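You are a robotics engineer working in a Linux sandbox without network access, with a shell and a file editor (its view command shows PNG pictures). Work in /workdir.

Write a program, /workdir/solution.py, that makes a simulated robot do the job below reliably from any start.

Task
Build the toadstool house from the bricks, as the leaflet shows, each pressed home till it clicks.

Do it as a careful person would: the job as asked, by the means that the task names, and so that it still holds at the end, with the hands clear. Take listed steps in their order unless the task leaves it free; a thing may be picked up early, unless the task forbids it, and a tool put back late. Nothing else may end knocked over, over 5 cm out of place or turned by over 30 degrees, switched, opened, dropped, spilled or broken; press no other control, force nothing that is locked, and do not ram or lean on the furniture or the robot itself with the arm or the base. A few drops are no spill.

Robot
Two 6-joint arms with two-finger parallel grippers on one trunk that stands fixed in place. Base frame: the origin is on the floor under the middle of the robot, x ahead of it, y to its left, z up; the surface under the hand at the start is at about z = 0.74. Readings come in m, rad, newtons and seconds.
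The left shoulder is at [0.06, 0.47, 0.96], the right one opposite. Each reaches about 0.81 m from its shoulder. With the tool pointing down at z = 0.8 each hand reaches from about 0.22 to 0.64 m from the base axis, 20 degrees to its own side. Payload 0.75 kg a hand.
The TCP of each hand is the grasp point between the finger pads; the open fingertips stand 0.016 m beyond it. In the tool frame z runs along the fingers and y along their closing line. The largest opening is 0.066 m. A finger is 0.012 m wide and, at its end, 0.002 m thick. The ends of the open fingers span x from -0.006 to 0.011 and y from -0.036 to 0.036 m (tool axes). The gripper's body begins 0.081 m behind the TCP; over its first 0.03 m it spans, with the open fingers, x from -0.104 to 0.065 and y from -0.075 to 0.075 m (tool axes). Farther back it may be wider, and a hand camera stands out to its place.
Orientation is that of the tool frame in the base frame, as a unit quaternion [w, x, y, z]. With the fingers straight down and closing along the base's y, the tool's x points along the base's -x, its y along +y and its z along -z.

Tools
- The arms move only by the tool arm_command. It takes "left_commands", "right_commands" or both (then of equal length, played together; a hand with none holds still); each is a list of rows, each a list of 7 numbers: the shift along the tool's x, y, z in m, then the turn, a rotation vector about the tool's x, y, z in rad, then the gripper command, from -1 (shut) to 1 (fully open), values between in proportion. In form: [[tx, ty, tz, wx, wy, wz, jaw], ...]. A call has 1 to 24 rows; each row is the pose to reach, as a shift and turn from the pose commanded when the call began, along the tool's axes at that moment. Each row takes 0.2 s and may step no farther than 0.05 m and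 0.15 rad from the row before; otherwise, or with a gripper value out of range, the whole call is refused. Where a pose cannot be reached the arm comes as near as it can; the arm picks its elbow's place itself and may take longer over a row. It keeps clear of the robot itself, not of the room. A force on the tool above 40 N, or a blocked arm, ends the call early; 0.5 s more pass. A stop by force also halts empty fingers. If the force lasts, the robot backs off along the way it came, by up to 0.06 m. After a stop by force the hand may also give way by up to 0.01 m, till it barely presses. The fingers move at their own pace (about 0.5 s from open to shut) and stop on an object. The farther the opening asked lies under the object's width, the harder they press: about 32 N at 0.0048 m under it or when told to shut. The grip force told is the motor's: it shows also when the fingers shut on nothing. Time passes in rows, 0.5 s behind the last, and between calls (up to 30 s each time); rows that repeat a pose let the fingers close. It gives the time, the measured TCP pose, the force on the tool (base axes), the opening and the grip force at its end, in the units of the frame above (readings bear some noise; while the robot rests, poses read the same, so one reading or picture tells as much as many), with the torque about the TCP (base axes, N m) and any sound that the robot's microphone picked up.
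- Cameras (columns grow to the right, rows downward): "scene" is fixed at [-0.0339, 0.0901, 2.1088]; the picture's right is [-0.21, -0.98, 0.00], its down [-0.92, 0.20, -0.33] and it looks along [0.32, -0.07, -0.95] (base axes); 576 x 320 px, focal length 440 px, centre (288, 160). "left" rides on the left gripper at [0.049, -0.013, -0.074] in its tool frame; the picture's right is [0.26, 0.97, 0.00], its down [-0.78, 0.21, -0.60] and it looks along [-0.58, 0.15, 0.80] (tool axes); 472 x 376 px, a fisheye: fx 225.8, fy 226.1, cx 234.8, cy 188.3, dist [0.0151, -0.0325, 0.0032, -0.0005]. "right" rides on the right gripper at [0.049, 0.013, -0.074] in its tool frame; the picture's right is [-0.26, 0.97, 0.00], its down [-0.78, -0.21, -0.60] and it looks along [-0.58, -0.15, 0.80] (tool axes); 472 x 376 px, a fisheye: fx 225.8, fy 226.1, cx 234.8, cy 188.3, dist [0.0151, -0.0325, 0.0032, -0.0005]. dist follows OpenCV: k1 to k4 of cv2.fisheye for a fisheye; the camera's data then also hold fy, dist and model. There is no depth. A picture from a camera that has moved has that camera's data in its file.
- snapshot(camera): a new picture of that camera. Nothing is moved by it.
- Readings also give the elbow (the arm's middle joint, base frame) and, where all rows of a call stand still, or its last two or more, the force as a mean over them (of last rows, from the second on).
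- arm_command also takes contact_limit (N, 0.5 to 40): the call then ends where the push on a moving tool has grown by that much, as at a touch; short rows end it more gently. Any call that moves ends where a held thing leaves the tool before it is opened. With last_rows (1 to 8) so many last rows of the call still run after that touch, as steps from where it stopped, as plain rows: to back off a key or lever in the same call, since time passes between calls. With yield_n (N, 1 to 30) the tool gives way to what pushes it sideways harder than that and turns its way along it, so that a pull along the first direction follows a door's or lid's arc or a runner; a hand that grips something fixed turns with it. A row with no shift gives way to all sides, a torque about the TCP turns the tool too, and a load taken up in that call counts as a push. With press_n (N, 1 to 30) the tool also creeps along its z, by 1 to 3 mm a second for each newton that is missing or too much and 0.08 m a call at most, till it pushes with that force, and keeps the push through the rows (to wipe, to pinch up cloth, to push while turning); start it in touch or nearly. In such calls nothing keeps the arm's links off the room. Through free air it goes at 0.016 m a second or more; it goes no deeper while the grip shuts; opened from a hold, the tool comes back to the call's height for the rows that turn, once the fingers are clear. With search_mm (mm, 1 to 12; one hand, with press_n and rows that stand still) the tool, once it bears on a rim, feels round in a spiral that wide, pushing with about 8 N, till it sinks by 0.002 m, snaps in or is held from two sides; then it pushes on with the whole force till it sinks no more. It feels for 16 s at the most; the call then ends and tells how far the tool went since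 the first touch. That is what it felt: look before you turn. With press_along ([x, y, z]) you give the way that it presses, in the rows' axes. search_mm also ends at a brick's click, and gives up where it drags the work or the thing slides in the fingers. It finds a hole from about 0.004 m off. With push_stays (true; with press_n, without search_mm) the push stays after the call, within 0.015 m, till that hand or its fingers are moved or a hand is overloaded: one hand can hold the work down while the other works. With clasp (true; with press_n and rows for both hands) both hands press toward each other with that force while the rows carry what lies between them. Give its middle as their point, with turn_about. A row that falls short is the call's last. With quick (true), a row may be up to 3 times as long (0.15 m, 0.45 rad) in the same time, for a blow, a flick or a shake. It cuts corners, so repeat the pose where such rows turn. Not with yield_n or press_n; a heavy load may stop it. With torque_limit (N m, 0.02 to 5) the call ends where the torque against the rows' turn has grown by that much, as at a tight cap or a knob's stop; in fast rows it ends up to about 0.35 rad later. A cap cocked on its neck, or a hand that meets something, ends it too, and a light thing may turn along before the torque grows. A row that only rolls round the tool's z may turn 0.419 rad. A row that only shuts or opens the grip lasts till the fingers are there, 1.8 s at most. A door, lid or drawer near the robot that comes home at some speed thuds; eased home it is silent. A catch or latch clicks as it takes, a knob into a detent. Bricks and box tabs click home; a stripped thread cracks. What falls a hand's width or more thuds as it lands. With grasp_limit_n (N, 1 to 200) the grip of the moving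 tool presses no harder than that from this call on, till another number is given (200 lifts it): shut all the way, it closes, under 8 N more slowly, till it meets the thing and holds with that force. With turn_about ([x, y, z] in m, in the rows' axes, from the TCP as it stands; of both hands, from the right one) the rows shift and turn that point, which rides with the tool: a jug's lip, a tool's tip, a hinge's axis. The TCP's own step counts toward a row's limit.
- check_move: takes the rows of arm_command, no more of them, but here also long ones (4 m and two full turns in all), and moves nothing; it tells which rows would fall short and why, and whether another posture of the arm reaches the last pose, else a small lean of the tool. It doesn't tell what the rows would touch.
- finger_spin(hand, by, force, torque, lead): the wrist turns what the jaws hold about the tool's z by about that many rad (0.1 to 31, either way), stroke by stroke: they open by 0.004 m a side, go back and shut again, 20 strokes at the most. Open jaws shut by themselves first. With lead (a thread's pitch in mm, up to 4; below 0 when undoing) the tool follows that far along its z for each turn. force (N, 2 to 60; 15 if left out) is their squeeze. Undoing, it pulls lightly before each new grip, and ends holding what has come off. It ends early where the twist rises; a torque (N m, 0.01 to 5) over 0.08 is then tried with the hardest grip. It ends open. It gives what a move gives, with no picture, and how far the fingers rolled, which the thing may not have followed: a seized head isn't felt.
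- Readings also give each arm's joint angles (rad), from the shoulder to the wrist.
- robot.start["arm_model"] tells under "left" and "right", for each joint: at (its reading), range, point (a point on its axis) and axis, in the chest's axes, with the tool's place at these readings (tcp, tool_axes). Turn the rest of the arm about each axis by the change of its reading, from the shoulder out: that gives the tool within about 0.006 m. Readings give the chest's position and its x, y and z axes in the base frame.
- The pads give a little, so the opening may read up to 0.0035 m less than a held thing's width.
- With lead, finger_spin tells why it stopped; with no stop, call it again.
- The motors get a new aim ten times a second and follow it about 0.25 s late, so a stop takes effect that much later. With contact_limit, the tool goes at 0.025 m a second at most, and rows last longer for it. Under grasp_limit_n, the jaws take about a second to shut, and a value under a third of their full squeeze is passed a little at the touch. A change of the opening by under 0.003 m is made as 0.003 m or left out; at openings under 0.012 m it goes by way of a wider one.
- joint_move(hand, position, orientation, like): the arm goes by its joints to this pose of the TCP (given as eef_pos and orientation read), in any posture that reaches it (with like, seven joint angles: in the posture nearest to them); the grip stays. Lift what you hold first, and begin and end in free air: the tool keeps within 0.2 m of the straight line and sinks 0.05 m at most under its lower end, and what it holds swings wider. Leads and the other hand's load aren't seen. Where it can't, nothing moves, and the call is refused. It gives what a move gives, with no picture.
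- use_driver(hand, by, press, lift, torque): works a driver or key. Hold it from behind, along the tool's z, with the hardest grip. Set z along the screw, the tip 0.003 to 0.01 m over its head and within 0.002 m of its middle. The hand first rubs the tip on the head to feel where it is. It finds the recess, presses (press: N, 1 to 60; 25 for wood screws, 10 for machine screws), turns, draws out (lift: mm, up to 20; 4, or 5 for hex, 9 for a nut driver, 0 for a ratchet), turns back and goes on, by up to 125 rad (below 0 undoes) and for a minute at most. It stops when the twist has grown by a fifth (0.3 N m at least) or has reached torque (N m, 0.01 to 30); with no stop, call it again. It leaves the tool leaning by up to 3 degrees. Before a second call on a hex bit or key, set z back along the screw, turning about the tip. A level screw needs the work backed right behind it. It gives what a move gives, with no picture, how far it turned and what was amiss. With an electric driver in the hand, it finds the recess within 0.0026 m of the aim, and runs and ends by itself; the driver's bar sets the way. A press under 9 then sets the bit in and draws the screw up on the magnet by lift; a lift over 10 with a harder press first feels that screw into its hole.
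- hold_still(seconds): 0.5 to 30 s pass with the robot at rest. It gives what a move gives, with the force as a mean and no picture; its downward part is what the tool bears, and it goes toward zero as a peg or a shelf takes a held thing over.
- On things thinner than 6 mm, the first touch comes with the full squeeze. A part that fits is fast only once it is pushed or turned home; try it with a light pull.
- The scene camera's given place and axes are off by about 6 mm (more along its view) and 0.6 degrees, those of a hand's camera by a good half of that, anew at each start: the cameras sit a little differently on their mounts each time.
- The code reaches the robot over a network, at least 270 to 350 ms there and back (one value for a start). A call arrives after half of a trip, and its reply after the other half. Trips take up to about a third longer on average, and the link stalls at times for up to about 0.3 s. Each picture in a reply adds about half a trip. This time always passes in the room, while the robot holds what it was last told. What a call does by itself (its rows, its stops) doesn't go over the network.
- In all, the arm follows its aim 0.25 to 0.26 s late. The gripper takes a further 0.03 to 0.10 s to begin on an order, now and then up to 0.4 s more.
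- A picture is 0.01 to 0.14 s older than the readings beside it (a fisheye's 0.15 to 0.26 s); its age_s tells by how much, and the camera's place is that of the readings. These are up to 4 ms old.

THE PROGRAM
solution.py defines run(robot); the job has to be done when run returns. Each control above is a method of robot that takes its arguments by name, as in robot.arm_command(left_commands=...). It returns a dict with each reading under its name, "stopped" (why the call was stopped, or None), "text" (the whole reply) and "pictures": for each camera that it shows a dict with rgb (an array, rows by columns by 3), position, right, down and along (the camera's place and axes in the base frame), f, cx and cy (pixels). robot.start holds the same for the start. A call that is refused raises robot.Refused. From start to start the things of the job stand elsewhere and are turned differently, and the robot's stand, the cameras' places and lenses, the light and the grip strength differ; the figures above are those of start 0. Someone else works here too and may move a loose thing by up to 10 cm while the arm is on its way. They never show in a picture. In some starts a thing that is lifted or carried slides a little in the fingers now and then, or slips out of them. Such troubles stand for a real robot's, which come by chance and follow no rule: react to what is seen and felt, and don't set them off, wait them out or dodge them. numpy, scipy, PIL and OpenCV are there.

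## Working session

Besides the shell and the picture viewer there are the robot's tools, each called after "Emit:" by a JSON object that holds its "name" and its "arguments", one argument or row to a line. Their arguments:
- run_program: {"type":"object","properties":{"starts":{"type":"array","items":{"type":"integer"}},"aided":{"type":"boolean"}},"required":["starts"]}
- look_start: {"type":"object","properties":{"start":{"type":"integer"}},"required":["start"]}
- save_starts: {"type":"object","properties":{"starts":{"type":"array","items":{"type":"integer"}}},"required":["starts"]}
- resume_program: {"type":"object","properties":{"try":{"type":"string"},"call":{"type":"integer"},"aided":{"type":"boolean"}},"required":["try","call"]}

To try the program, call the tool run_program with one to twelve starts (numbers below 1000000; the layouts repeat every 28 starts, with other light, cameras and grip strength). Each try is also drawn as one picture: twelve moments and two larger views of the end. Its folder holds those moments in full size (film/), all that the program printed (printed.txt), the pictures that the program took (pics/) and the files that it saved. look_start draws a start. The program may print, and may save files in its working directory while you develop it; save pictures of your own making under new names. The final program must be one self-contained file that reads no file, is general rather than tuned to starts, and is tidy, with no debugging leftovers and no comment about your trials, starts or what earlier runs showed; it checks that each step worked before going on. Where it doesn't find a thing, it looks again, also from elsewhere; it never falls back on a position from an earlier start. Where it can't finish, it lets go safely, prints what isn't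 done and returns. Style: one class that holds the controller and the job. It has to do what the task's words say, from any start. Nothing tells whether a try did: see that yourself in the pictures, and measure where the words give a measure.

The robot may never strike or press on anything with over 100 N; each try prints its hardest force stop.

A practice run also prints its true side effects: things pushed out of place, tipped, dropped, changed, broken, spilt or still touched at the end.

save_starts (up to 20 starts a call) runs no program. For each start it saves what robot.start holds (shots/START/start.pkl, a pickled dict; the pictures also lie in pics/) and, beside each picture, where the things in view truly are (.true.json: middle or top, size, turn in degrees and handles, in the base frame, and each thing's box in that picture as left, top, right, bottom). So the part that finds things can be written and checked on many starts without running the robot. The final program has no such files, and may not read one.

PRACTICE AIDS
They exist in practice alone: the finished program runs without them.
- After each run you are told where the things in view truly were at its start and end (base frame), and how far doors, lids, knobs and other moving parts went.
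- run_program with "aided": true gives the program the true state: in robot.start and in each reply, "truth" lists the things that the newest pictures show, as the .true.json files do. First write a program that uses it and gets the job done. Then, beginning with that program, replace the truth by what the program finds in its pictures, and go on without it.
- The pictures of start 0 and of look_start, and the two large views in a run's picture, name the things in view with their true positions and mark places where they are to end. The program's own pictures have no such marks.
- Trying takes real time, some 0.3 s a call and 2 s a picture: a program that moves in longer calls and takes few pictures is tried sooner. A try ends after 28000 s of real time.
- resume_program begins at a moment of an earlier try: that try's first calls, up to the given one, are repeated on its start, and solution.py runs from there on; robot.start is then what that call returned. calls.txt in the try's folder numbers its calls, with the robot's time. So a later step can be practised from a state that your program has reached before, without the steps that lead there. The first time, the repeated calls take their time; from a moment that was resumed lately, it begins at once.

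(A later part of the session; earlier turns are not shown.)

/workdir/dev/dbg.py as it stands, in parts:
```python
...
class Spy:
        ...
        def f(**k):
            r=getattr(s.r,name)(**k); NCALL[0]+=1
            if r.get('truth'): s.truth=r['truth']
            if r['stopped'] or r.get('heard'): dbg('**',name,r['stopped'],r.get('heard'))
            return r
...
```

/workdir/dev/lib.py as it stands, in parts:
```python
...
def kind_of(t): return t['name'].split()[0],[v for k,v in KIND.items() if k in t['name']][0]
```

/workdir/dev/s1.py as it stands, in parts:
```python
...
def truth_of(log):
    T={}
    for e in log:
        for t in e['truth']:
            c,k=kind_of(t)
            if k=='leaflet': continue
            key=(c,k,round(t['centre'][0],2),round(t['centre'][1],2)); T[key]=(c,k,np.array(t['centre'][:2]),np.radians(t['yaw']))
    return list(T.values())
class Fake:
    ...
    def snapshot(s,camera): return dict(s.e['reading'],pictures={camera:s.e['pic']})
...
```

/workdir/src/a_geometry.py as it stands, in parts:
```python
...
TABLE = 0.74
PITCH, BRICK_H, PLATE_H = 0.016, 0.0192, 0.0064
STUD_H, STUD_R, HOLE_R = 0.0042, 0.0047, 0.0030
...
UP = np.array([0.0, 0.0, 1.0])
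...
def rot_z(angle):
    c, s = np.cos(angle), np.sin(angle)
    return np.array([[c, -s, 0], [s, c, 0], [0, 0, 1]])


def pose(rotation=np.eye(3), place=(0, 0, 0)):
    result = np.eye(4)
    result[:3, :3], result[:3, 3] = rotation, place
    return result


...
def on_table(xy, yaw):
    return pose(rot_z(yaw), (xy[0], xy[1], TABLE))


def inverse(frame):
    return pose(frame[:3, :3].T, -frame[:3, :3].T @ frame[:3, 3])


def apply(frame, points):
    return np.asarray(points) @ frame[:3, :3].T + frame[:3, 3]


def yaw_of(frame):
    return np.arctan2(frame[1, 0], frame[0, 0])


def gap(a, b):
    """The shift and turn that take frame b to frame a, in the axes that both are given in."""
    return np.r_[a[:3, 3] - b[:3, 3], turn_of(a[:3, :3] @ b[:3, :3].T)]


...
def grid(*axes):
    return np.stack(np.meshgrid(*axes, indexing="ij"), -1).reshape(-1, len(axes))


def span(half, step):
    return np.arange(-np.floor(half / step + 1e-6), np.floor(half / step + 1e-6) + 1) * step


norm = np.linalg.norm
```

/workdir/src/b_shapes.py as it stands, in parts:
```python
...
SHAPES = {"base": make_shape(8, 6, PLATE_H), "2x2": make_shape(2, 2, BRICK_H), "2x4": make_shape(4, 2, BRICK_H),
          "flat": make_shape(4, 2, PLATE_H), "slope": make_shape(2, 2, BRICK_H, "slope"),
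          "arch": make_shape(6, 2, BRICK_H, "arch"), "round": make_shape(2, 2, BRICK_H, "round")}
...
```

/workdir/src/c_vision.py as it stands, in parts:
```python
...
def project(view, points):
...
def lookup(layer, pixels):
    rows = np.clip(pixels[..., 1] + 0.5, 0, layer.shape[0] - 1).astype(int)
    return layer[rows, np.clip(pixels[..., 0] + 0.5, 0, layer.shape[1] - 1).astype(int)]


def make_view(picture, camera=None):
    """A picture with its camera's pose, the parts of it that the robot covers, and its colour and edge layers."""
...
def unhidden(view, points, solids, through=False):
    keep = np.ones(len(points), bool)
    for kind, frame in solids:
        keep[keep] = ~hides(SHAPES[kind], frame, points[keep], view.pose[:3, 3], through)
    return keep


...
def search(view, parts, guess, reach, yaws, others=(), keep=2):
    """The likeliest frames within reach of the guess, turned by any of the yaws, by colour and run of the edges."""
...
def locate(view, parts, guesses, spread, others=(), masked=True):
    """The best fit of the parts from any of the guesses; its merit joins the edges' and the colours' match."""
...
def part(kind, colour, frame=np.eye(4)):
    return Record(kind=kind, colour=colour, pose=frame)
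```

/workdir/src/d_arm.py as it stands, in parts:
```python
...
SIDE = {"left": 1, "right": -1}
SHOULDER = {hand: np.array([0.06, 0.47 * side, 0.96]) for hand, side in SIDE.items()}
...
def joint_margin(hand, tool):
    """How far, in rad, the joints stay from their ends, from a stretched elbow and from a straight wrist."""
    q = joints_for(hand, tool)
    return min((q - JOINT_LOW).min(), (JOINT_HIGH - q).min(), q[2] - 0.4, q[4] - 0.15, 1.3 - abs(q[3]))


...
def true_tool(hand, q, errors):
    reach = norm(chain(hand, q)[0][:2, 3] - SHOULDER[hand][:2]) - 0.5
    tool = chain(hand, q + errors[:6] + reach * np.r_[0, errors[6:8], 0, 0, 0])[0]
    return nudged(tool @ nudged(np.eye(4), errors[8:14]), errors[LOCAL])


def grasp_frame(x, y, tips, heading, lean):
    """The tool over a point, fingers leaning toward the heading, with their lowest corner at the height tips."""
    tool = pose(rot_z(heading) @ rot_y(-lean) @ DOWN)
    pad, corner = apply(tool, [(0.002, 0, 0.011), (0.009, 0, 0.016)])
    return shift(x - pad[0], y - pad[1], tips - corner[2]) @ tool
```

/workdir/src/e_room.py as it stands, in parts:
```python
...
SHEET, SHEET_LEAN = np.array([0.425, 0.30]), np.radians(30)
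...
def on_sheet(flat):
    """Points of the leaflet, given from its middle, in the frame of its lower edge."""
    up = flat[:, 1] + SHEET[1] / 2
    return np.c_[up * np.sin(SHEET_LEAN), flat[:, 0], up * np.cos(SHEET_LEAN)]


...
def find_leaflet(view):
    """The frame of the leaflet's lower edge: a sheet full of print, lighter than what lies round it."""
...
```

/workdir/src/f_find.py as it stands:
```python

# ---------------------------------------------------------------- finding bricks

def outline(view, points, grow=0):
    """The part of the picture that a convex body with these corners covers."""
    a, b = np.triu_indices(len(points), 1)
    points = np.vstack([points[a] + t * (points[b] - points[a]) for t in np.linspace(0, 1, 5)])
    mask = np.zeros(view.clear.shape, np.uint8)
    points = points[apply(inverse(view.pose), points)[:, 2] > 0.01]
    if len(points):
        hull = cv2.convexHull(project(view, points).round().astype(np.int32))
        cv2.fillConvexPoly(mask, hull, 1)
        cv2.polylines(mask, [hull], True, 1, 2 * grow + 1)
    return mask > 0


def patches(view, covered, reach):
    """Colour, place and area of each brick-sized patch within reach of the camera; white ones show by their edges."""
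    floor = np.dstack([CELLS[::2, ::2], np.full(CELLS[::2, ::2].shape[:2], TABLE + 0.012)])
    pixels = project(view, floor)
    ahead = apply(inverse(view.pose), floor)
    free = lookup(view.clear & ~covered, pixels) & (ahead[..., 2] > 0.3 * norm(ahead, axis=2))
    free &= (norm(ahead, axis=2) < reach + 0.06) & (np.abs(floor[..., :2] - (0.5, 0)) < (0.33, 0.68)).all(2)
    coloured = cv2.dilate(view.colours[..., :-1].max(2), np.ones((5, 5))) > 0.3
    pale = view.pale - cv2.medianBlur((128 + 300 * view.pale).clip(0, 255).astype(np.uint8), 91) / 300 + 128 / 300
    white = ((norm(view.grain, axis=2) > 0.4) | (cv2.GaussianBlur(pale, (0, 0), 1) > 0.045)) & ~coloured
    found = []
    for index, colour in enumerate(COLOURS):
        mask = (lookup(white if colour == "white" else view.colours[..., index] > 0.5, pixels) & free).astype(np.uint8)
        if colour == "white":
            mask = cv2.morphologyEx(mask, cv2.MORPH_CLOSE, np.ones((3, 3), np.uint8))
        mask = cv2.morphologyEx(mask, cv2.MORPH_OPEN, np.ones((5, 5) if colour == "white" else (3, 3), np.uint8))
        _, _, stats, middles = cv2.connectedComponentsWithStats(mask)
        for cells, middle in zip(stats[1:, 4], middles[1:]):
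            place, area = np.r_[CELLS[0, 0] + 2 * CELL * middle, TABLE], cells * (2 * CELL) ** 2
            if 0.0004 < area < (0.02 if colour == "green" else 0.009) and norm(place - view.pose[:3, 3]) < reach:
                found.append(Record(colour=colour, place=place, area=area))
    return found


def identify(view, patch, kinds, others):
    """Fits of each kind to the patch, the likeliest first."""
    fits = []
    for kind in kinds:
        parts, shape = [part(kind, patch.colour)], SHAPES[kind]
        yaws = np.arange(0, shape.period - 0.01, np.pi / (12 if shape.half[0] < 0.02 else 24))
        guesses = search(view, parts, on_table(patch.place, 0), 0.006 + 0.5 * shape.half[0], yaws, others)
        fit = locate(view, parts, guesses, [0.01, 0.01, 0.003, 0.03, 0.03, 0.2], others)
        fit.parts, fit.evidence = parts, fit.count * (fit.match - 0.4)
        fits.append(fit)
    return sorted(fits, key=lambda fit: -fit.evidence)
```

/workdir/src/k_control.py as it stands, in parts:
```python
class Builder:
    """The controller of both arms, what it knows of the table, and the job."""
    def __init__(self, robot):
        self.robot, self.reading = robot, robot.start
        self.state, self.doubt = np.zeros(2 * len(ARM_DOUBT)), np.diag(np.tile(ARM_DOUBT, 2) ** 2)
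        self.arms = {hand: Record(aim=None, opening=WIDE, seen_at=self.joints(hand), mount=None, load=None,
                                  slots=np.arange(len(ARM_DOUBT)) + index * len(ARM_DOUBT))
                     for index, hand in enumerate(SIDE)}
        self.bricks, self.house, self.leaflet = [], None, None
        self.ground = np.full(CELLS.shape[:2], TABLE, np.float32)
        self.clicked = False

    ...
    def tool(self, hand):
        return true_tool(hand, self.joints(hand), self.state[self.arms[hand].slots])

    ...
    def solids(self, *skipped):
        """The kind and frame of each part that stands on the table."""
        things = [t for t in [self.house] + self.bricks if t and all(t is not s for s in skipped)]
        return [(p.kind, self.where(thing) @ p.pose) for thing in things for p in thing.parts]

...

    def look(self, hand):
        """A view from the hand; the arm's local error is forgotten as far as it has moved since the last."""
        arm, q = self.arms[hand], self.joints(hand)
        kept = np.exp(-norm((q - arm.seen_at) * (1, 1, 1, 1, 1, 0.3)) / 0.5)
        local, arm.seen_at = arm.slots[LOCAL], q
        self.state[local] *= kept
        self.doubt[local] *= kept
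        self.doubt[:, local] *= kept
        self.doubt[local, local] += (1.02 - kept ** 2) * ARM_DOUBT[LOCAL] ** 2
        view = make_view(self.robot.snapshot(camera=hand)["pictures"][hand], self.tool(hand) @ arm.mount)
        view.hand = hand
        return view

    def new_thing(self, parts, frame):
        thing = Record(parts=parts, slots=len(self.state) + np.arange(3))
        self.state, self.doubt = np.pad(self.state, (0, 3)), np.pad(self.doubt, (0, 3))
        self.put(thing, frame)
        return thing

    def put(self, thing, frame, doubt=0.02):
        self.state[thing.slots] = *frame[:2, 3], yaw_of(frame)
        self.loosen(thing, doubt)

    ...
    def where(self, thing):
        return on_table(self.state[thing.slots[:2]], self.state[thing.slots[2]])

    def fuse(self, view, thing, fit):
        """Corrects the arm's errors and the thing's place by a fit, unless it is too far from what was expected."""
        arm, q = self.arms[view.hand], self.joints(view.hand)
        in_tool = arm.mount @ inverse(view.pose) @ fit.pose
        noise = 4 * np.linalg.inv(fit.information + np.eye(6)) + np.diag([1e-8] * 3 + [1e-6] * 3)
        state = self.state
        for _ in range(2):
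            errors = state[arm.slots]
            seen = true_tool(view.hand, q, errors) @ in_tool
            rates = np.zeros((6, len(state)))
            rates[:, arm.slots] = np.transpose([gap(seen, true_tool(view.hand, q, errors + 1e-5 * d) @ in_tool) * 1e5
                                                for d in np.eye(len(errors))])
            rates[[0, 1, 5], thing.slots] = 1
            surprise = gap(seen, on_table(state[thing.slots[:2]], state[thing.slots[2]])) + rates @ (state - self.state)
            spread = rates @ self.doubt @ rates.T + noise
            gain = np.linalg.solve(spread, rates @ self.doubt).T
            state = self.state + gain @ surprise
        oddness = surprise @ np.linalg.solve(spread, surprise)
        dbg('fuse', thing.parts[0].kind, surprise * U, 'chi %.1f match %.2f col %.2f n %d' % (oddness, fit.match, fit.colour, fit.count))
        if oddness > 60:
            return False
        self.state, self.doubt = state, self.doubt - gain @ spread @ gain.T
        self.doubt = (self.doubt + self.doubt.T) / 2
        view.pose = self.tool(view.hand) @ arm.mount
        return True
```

```bash
cd /workdir && python - <<'E'
s=open('src/f_find.py').read()
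a=s.index("    pale = view.pale - cv2.medianBlur"); b=s.index("    found = []")
s=s[:a]+'''    usual = cv2.medianBlur((128 + 300 * view.pale).clip(0, 255).astype(np.uint8), 91) / 300 - 128 / 300
    white = (cv2.GaussianBlur(view.pale, (0, 0), 1) > usual.clip(-0.08, 0.04) + 0.06) & ~coloured
'''+s[b:]
s=s.replace('''        if colour == "white":
            mask = cv2.morphologyEx(mask, cv2.MORPH_CLOSE, np.ones((3, 3), np.uint8))
        mask = cv2.morphologyEx(mask, cv2.MORPH_OPEN, np.ones((5, 5) if colour == "white" else (3, 3), np.uint8))
''','''        for operation, size in ((cv2.MORPH_CLOSE, 3), (cv2.MORPH_OPEN, 4)):
            mask = cv2.morphologyEx(mask, operation, np.ones((size, size), np.uint8), anchor=(1, 1))
''').replace("; white ones show by their edges.",".").replace("(cv2.MORPH_OPEN, 4)","(cv2.MORPH_OPEN, 3)").replace(''', anchor=(1, 1))''',')').replace('''        for operation, size in ((cv2.MORPH_CLOSE, 3), (cv2.MORPH_OPEN, 3)):
            mask = cv2.morphologyEx(mask, operation, np.ones((size, size), np.uint8))''','''        for operation in (cv2.MORPH_CLOSE, cv2.MORPH_OPEN):
            mask = cv2.morphologyEx(mask, operation, np.ones((3, 3), np.uint8))''').replace("0.0004 < area","0.0005 < area")
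a=s.index("def identify")
s=s[:a]+'''def share_shown(view, parts, frame):
    """How much of the parts' outline lies in the clear part of the picture."""
    return lookup(view.clear, project(view, apply(frame, SHAPES[parts[0].kind].ring))).mean()


def dark_holes(view, shape, frame):
    """The count of the studs whose holes show dark, less that of the studs that show none."""
    angles = np.arange(8) * np.pi / 4
    tops, rim = shape.studs + STUD_H * UP, 0.0043 * np.c_[np.cos(angles), np.sin(angles), 0 * angles]
    holes, rims, grey = project(view, apply(frame, tops)), project(view, apply(frame, tops[:, None] + rim)), view.image.sum(2)
    contrast = 1 - lookup(grey, holes) / (np.median(lookup(grey, rims), 1) + 1)
    return (np.clip(contrast / 0.06, 0, 2) - 1) @ lookup(view.clear, holes)


def identify(view, parts, place, others):
    """The best fit of the parts, turned any way, near this place, with the evidence that it is they."""
    shape = SHAPES[parts[0].kind]
    yaws = np.arange(0, (shape.period if len(parts) == 1 else 2 * np.pi) - 0.01, np.pi / (12 if shape.half[0] < 0.04 else 20))
    guesses = search(view, parts, on_table(place, 0), 0.007 + 0.35 * shape.half[0], yaws, others)
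    fit = locate(view, parts, guesses, [0.01, 0.01, 0.003, 0.03, 0.03, 0.2], others)
    fit.parts = parts
    fit.evidence = fit.count * (fit.match - 0.4) + 100 * fit.colour + 10 * dark_holes(view, shape, fit.pose)
    return fit


def convincing(parts, fit):
    return fit.count > 40 and fit.match > 0.38 and fit.colour > (0.3 if any(p.colour == "white" for p in parts) else 0.75)
'''
open('src/f_find.py','w').write(s)

open('src/g_plan.py','w').write('''

# ---------------------------------------------------------------- the leaflet's steps

def make_step(colour, kind, column, level, row=3.5):
    """A brick with its middle at this column and row of the base plate; slopes fall away from the house's middle."""
    yaw, lean = (np.pi / 2, 0.58) if kind == "round" else (np.pi * (column < 3.5), 0.0)
    step = part(kind, colour, pose(rot_z(yaw), ((column - 3.5) * PITCH, (row - 2.5) * PITCH, PLATE_H + level * BRICK_H)))
    step.grasp = grasp_frame(0, 0, finger_height(kind), 0, lean)
    return step


def finger_height(kind):
    return 0.001 if kind == "flat" else 0.0065


STEPS = [make_step(*entry) for entry in (
    ("white", "2x2", 1.5, 0), ("white", "2x2", 5.5, 0), ("yellow", "2x2", 1.5, 1), ("yellow", "2x2", 5.5, 1),
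    ("white", "arch", 3.5, 2), ("red", "2x4", 1.5, 3), ("red", "2x4", 5.5, 3),
    ("white", "2x2", 2.5, 4), ("red", "2x2", 4.5, 4), ("red", "slope", 0.5, 4), ("red", "slope", 6.5, 4),
    ("red", "2x2", 3.5, 5), ("red", "slope", 1.5, 5), ("white", "slope", 5.5, 5), ("red", "flat", 3.5, 6),
    ("orange", "round", 0.5, 0, 0.5), ("blue", "round", 6.5, 0, 0.5))]
BASE = part("base", "green")


def alike(a, b):
    return (a.kind, a.colour) == (b.kind, b.colour)
''')

s=open('src/k_control.py').read()
s=s.replace('''        view.hand = hand
''','''        view.hand, view.q = hand, q
''').replace("self.robot.snapshot(camera=hand)[\"pictures\"][hand]","self.picture(hand)")
s=s.replace("    def look(self, hand):",'''    def picture(self, camera):
        reply = self.robot.snapshot(camera=camera)
        self.clicked |= "click" in str(reply.get("heard"))
        return reply["pictures"][camera]

    def look(self, hand):''')
s=s.replace("thing = Record(parts=parts, slots=len(self.state) + np.arange(3))","thing = Record(parts=parts, slots=len(self.state) + np.arange(3), held=None, sure=False, range=9.0)")
s=s.replace("self.bricks, self.house, self.leaflet = [], None, None","self.things, self.leaflet = [], None\n        self.house = self.new_thing([BASE], np.eye(4))")
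s=s.replace('''        things = [t for t in [self.house] + self.bricks if t and all(t is not s for s in skipped)]
        return [(p.kind, self.where(thing) @ p.pose) for thing in things for p in thing.parts]''','''        return [(p.kind, self.where(thing) @ p.pose) for thing in self.things
                if all(thing is not s for s in skipped) for p in thing.parts]''')
a=s.index("    def fuse(self")
s=s[:a]+'''    def sensitivity(self, view, thing, in_tool, state):
        """Where a frame that is seen from the tool lies, and how its gap to the thing changes with the state."""
        slots = self.arms[view.hand].slots
        seen, rates = true_tool(view.hand, view.q, state[slots]) @ in_tool, np.zeros((6, len(state)))
        rates[:, slots] = np.transpose([gap(seen, true_tool(view.hand, view.q, state[slots] + 1e-5 * d) @ in_tool) * 1e5
                                        for d in np.eye(len(slots))])
        rates[[0, 1, 5], thing.slots] = 1
        return seen, rates

    def weigh(self, view, thing, fit):
        """The arm's errors and the things' places as this fit would correct them, and how odd the fit is."""
        in_tool = self.arms[view.hand].mount @ inverse(view.pose) @ fit.pose
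        noise = 4 * np.linalg.inv(fit.information + np.eye(6)) + np.diag([1e-8] * 3 + [1e-6] * 3)
        state = self.state
        for _ in range(2):
            seen, rates = self.sensitivity(view, thing, in_tool, state)
            surprise = gap(seen, on_table(state[thing.slots[:2]], state[thing.slots[2]])) + rates @ (state - self.state)
            spread = rates @ self.doubt @ rates.T + noise
            gain = np.linalg.solve(spread, rates @ self.doubt).T
            state = self.state + gain @ surprise
        return Record(state=state, doubt=self.doubt - gain @ spread @ gain.T, surprise=surprise,
                      oddness=surprise @ np.linalg.solve(spread, surprise))

    def fuse(self, view, thing, fit):
        """Takes a fit into the map; one far from what was expected tells that the thing has been moved."""
        result, before = self.weigh(view, thing, fit), (self.state.copy(), self.doubt.copy())
        dbg('fuse', thing.parts[0].colour, thing.parts[0].kind, result.surprise * U, 'chi %.1f match %.2f col %.2f n %d' % (result.oddness, fit.match, fit.colour, fit.count))
        if result.oddness > 25:
            self.put(thing, fit.pose)
            result = self.weigh(view, thing, fit)
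        if result.oddness > 50:
            self.state, self.doubt = before
            return False
        self.state, self.doubt = result.state, (result.doubt + result.doubt.T) / 2
        view.pose = true_tool(view.hand, view.q, self.state[self.arms[view.hand].slots]) @ self.arms[view.hand].mount
        return True

    def around(self, view, thing):
        """The solids that may hide the thing from the view."""
        load, place = self.arms[view.hand].load, self.where(thing)[:3, 3]
        held = [(load.parts[0].kind, self.tool(view.hand) @ load.held)] if load else []
        return held + [solid for solid in self.solids(thing) if norm(solid[1][:2, 3] - place[:2]) < 0.08 + solid[1][2, 3] - TABLE]

    def track(self, view, thing):
        """Finds a known thing in the view about where it is expected."""
        guess, others = self.where(thing), self.around(view, thing)
        rates = self.sensitivity(view, thing, self.arms[view.hand].mount @ inverse(view.pose) @ guess, self.state)[1]
        sigma = np.sqrt(np.diag(rates @ self.doubt @ rates.T))
        guesses = search(view, thing.parts, guess, min(0.005 + 2.5 * norm(sigma[:2]), 0.035),
                         span(min(3 * sigma[5], 0.4), 0.1), others)
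        fit = locate(view, thing.parts, [guess] + guesses, [0.01] * 3 + [0.06, 0.06, 0.1], others)
        if not convincing(thing.parts, fit): dbg('untracked', thing.parts[0].colour, thing.parts[0].kind, guess[:2, 3] * 1e3, 'match %.2f col %.2f n %d' % (fit.match, fit.colour, fit.count))
        return convincing(thing.parts, fit) and self.fuse(view, thing, fit)

    def examine(self, view, thing, area=None):
        """Decides anew what the thing at this place is and how it is turned."""
        colour, place, others = thing.parts[0].colour, self.where(thing)[:3, 3], self.around(view, thing)
        kinds = sorted({step.kind for step in STEPS if step.colour == colour})
        kinds = [kind for kind in kinds if area is None or area > 2.4 * SHAPES[kind].half.prod() or len(kinds) == 1]
        choices = [thing.parts] if thing is self.house else [[part(kind, colour)] for kind in kinds]
        fits = [identify(view, parts, place, others) for parts in choices]
        for fit in fits:
            self.put(thing, fit.pose)
            fit.evidence -= self.weigh(view, thing, fit).oddness
        fits.sort(key=lambda fit: -fit.evidence)
        dbg('examine', colour, place[:2] * 1e3, [(f.parts[0].kind, round(f.evidence), round(f.match, 2), round(float(f.colour), 2)) for f in fits])
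        if not fits or not convincing(fits[0].parts, fits[0]) or share_shown(view, fits[0].parts, fits[0].pose) < 0.6:
            return False
        thing.parts, thing.range = fits[0].parts, norm(place - view.pose[:3, 3])
        thing.sure = share_shown(view, thing.parts, fits[0].pose) > 0.85 and all(
            fits[0].evidence > fit.evidence + 15 for fit in fits[1:])
        self.put(thing, fits[0].pose)
        return self.fuse(view, thing, fits[0])

    def forget(self, thing):
        self.things = [other for other in self.things if other is not thing]

    def unexplained(self, view, reach):
        """The patches of the view that are neither the leaflet nor a known thing."""
        covered = outline(view, apply(self.leaflet, on_sheet(grid([-1, 1], [-1, 1]) * (SHEET / 2 + 0.015))))
        for kind, frame in self.solids():
            covered |= outline(view, apply(frame, SHAPES[kind].corners), 2)
        return patches(view, covered, reach)

    def scan(self, view, target=None):
        """Brings the map up to date with all that the view shows from near by."""
        for thing in sorted(self.things, key=lambda t: norm(self.where(t)[:3, 3] - view.pose[:3, 3])):
            distance = norm(self.where(thing)[:3, 3] - view.pose[:3, 3])
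            shown = share_shown(view, thing.parts, self.where(thing))
            points = apply(self.where(thing), SHAPES[thing.parts[0].kind].studs)
            if thing is target or (distance < NEAR and shown > 0.8 and unhidden(view, points, self.around(view, thing)).all()):
                doubtful = thing is not self.house and (not thing.sure or (thing is target and distance < 0.75 * thing.range))
                if not (not doubtful and self.track(view, thing)) and not self.examine(view, thing):
                    dbg('forget', thing.parts[0].colour, thing.parts[0].kind)
                    self.forget(thing)
        tried = []
        while True:
            fresh = [p for p in self.unexplained(view, NEAR) if all(norm(p.place - place) > 0.015 for place in tried)
                     and not (p.colour == "green" and self.knows(self.house))]
            if not fresh:
                return
            patch = min(fresh, key=lambda p: (p.colour != "green", norm(p.place - view.pose[:3, 3])))
            thing = self.house if patch.colour == "green" else self.new_thing([part("2x2", patch.colour)], np.eye(4))
            tried.append(patch.place)
            self.put(thing, on_table(patch.place, 0))
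            if self.examine(view, thing, patch.area):
                self.things = [thing] + [other for other in self.things if other is self.house
                                         or norm(self.state[other.slots[:2]] - self.state[thing.slots[:2]]) > 0.028]

    def knows(self, thing):
        return any(thing is other for other in self.things)
'''
open('src/k_control.py','w').write(s)
s=open('src/f_find.py').read()
s=s.replace("def outline(","NEAR = 0.30\n\n\ndef outline(",1).replace("finding bricks\n\nNEAR","finding bricks\n\nNEAR")
open('src/f_find.py','w').write(s)
E
cat > dev/s3.py <<'E'
exec(open('dev/s1.py').read().split("if __name__")[0])
for st in map(int,sys.argv[1:]):
    out=open(f'/tmp/scan_{st}.txt','w')
    def dbg(*a): print(*a,file=out)
    log=pickle.load(open(f'runs/013_start{st}/log.pkl','rb')); T=truth_of(log); r=Fake(log); b=Builder(r); t0=time.time()
    for h in SIDE: b.arms[h].mount=log[0]['mounts'][h]
    b.leaflet=find_leaflet(make_view(log[0]['pic']))
    for i,e in enumerate(log[1:]):
        r.e=e; b.reading=e['reading']; dbg('--- view',i); b.scan(b.look(e['hand']))
    E=[];bad=[]
    for t in b.things:
        p=t.parts[0]; w=b.where(t); n=min(T,key=lambda x:norm(x[2]-w[:2,3]))
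        if p.kind=='round': continue
        if norm(n[2]-w[:2,3])>0.03 or n[:2]!=(p.colour,p.kind) or not t.sure: bad.append((p.colour,p.kind,n[1],t.sure,(w[:2,3]*1e3).round().tolist()))
        else: E.append(np.r_[(w[:2,3]-n[2])*1e3,np.degrees((yaw_of(w)-n[3]+np.pi/4)%(np.pi/2)-np.pi/4)])
    print(st,len(b.things),'bad',bad,'missing',[x[:2] for x in T if not any(norm(x[2]-b.where(t)[:2,3])<0.03 for t in b.things)],'mean',np.mean(E,0),'max',np.abs(E).max(0),'t %.0f'%(time.time()-t0),flush=True)
E
export OMP_NUM_THREADS=1 OPENBLAS_NUM_THREADS=1; time (python dev/s3.py 1 3 7 11 > /tmp/a.txt 2>&1 & python dev/s3.py 12 18 20 24 > /tmp/b.txt 2>&1; wait); cat /tmp/a.txt /tmp/b.txt
```

```text
1 18 bad [('green', 'base', 'base', np.False_, [379.0, -72.0])] missing [] mean [-0.6  0.7  0.2] max [2.2 2.8 1. ] t 12
3 18 bad [('white', '2x2', '2x2', np.False_, [278.0, 59.0]), ('green', 'base', 'base', np.False_, [499.0, 17.0])] missing [] mean [-4.8  1.   0.2] max [6.7 2.5 1. ] t 12
7 18 bad [('green', 'base', 'base', np.False_, [469.0, 61.0])] missing [] mean [ 5.2 -5.  -0.1] max [6.8 8.3 0.7] t 13
11 17 bad [] missing [('red', 'slope')] mean [2.4 1.5 0.5] max [5.4 5.8 1.5] t 15
12 18 bad [('green', 'base', 'base', np.False_, [590.0, 98.0])] missing [] mean [6.  5.4 0.4] max [8.6 8.1 1.2] t 14
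18 18 bad [] missing [] mean [ 7.1  0.1 -0.1] max [8.8 3.3 0.9] t 13
20 18 bad [] missing [] mean [3.9 2.5 0.4] max [7.3 4.8 1.1] t 15
24 16 bad [('green', 'base', 'base', np.False_, [561.0, 44.0])] missing [('red', '2x2'), ('red', 'slope')] mean [0.3 4.8 0.4] max [4.2 8.3 0.9] t 12
real	0m54.502s
user	1m44.523s
sys	0m1.102s
```

```bash
cd /workdir && cat dev/t8.py | head -12; cat > /tmp/t.py <<'E'
exec(open('dev/lib.py').read())
def things(s):
    T={}
    for d in [s]+[x for x in range(900001,900013) if x%28==s]:
      for f in glob.glob(f'shots/{d}/pics/*.true.json'):
        for t in json.load(open(f))['things']:
            c,k=kind_of(t)
            if k!='leaflet' and not any(norm(np.array(t['centre'][:2])-x[2])<0.02 for x in T.values()): T[len(T)]=(c,k,np.array(t['centre'][:2]),np.radians(t['yaw']))
    return list(T.values())
ALL={s:things(s) for s in range(28)}; pickle.dump(ALL,open('dev/layouts.pkl','wb')); print([len(v) for v in ALL.values()])
def reach_ok(h,t): return joint_margin(h,t)>0
import collections; C=collections.Counter()
for s,T in ALL.items():
  for c,k,xy,yaw in T:
    if k=='base': continue
    sh=SHAPES[k]; n=4 if k in('2x2','round') else 2; best=None
    for lean in np.radians([0,10,20,30,40,45,50]):
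        for h in SIDE:
            for i in range(n):
                for x in {0,-max(0,sh.half[0]-0.016)}:
                    if best is None and reach_ok(h,on_table(xy,yaw+i*2*np.pi/n)@grasp_frame(x,0,0.0065,0,lean)): best=round(np.degrees(lean))
    C[best]+=1
    if best is None or best>40:
        print(s,c,k,xy,best,[(h[0],round(norm(xy-SHOULDER[h][:2]),3),round(np.degrees((np.arctan2(*(xy-SHOULDER[h][:2])[::-1])-yaw+np.pi/n)%(2*np.pi/n)-np.pi/n))) for h in SIDE if norm(xy-SHOULDER[h][:2])<0.8])
print(C)
E
python /tmp/t.py | sed 's/np.float64//g'
```

```text
exec(open('dev/lib.py').read())
def things(s):
    seen={}
    for c in ('scene','left','right'):
        for t in json.load(open(f'shots/{s}/pics/000_{c}.true.json'))['things']: seen[(t['name'],tuple(t['centre']))]=t
    return list(seen.values())
def need(t,delta):
    col,k=kind_of(t); c=np.array(t['centre']); best=99
    for h in SIDE:
        for q in range(0,4,1 if k in('2x2','round') else 2):
            for d in {-delta,0,delta}:
                for tilt in range(0,60,5):
[16, 16, 16, 16, 16, 16, 16, 16, 16, 16, 16, 16, 16, 16, 16, 16, 16, 16, 16, 16, 16, 16, 16, 16, 16, 16, 16, 17]
1 yellow 2x2 [0.6 0. ] 45 [('l', (0.731), -3), ('r', (0.731), -13)]
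2 white 2x2 [0.6 0. ] 50 [('l', (0.709), 32), ('r', (0.722), 24)]
7 red slope [ 0.6 -0. ] None [('l', (0.748), -39), ('r', (0.709), 41)]
18 red 2x4 [0.6 0. ] None [('l', (0.701), 58), ('r', (0.733), -40)]
18 red flat [0.6 0.1] None [('l', (0.662), 57)]
24 white 2x2 [ 0.6 -0.1] None [('l', (0.775), -33), ('r', (0.688), -43)]
24 red slope [ 0.7 -0.1] None [('r', (0.732), 62)]
26 red flat [0.7 0.3] None [('l', (0.663), 89)]
Counter({0: 374, 10: 13, 20: 12, 30: 11, None: 6, 40: 3, 45: 1, 50: 1})
```

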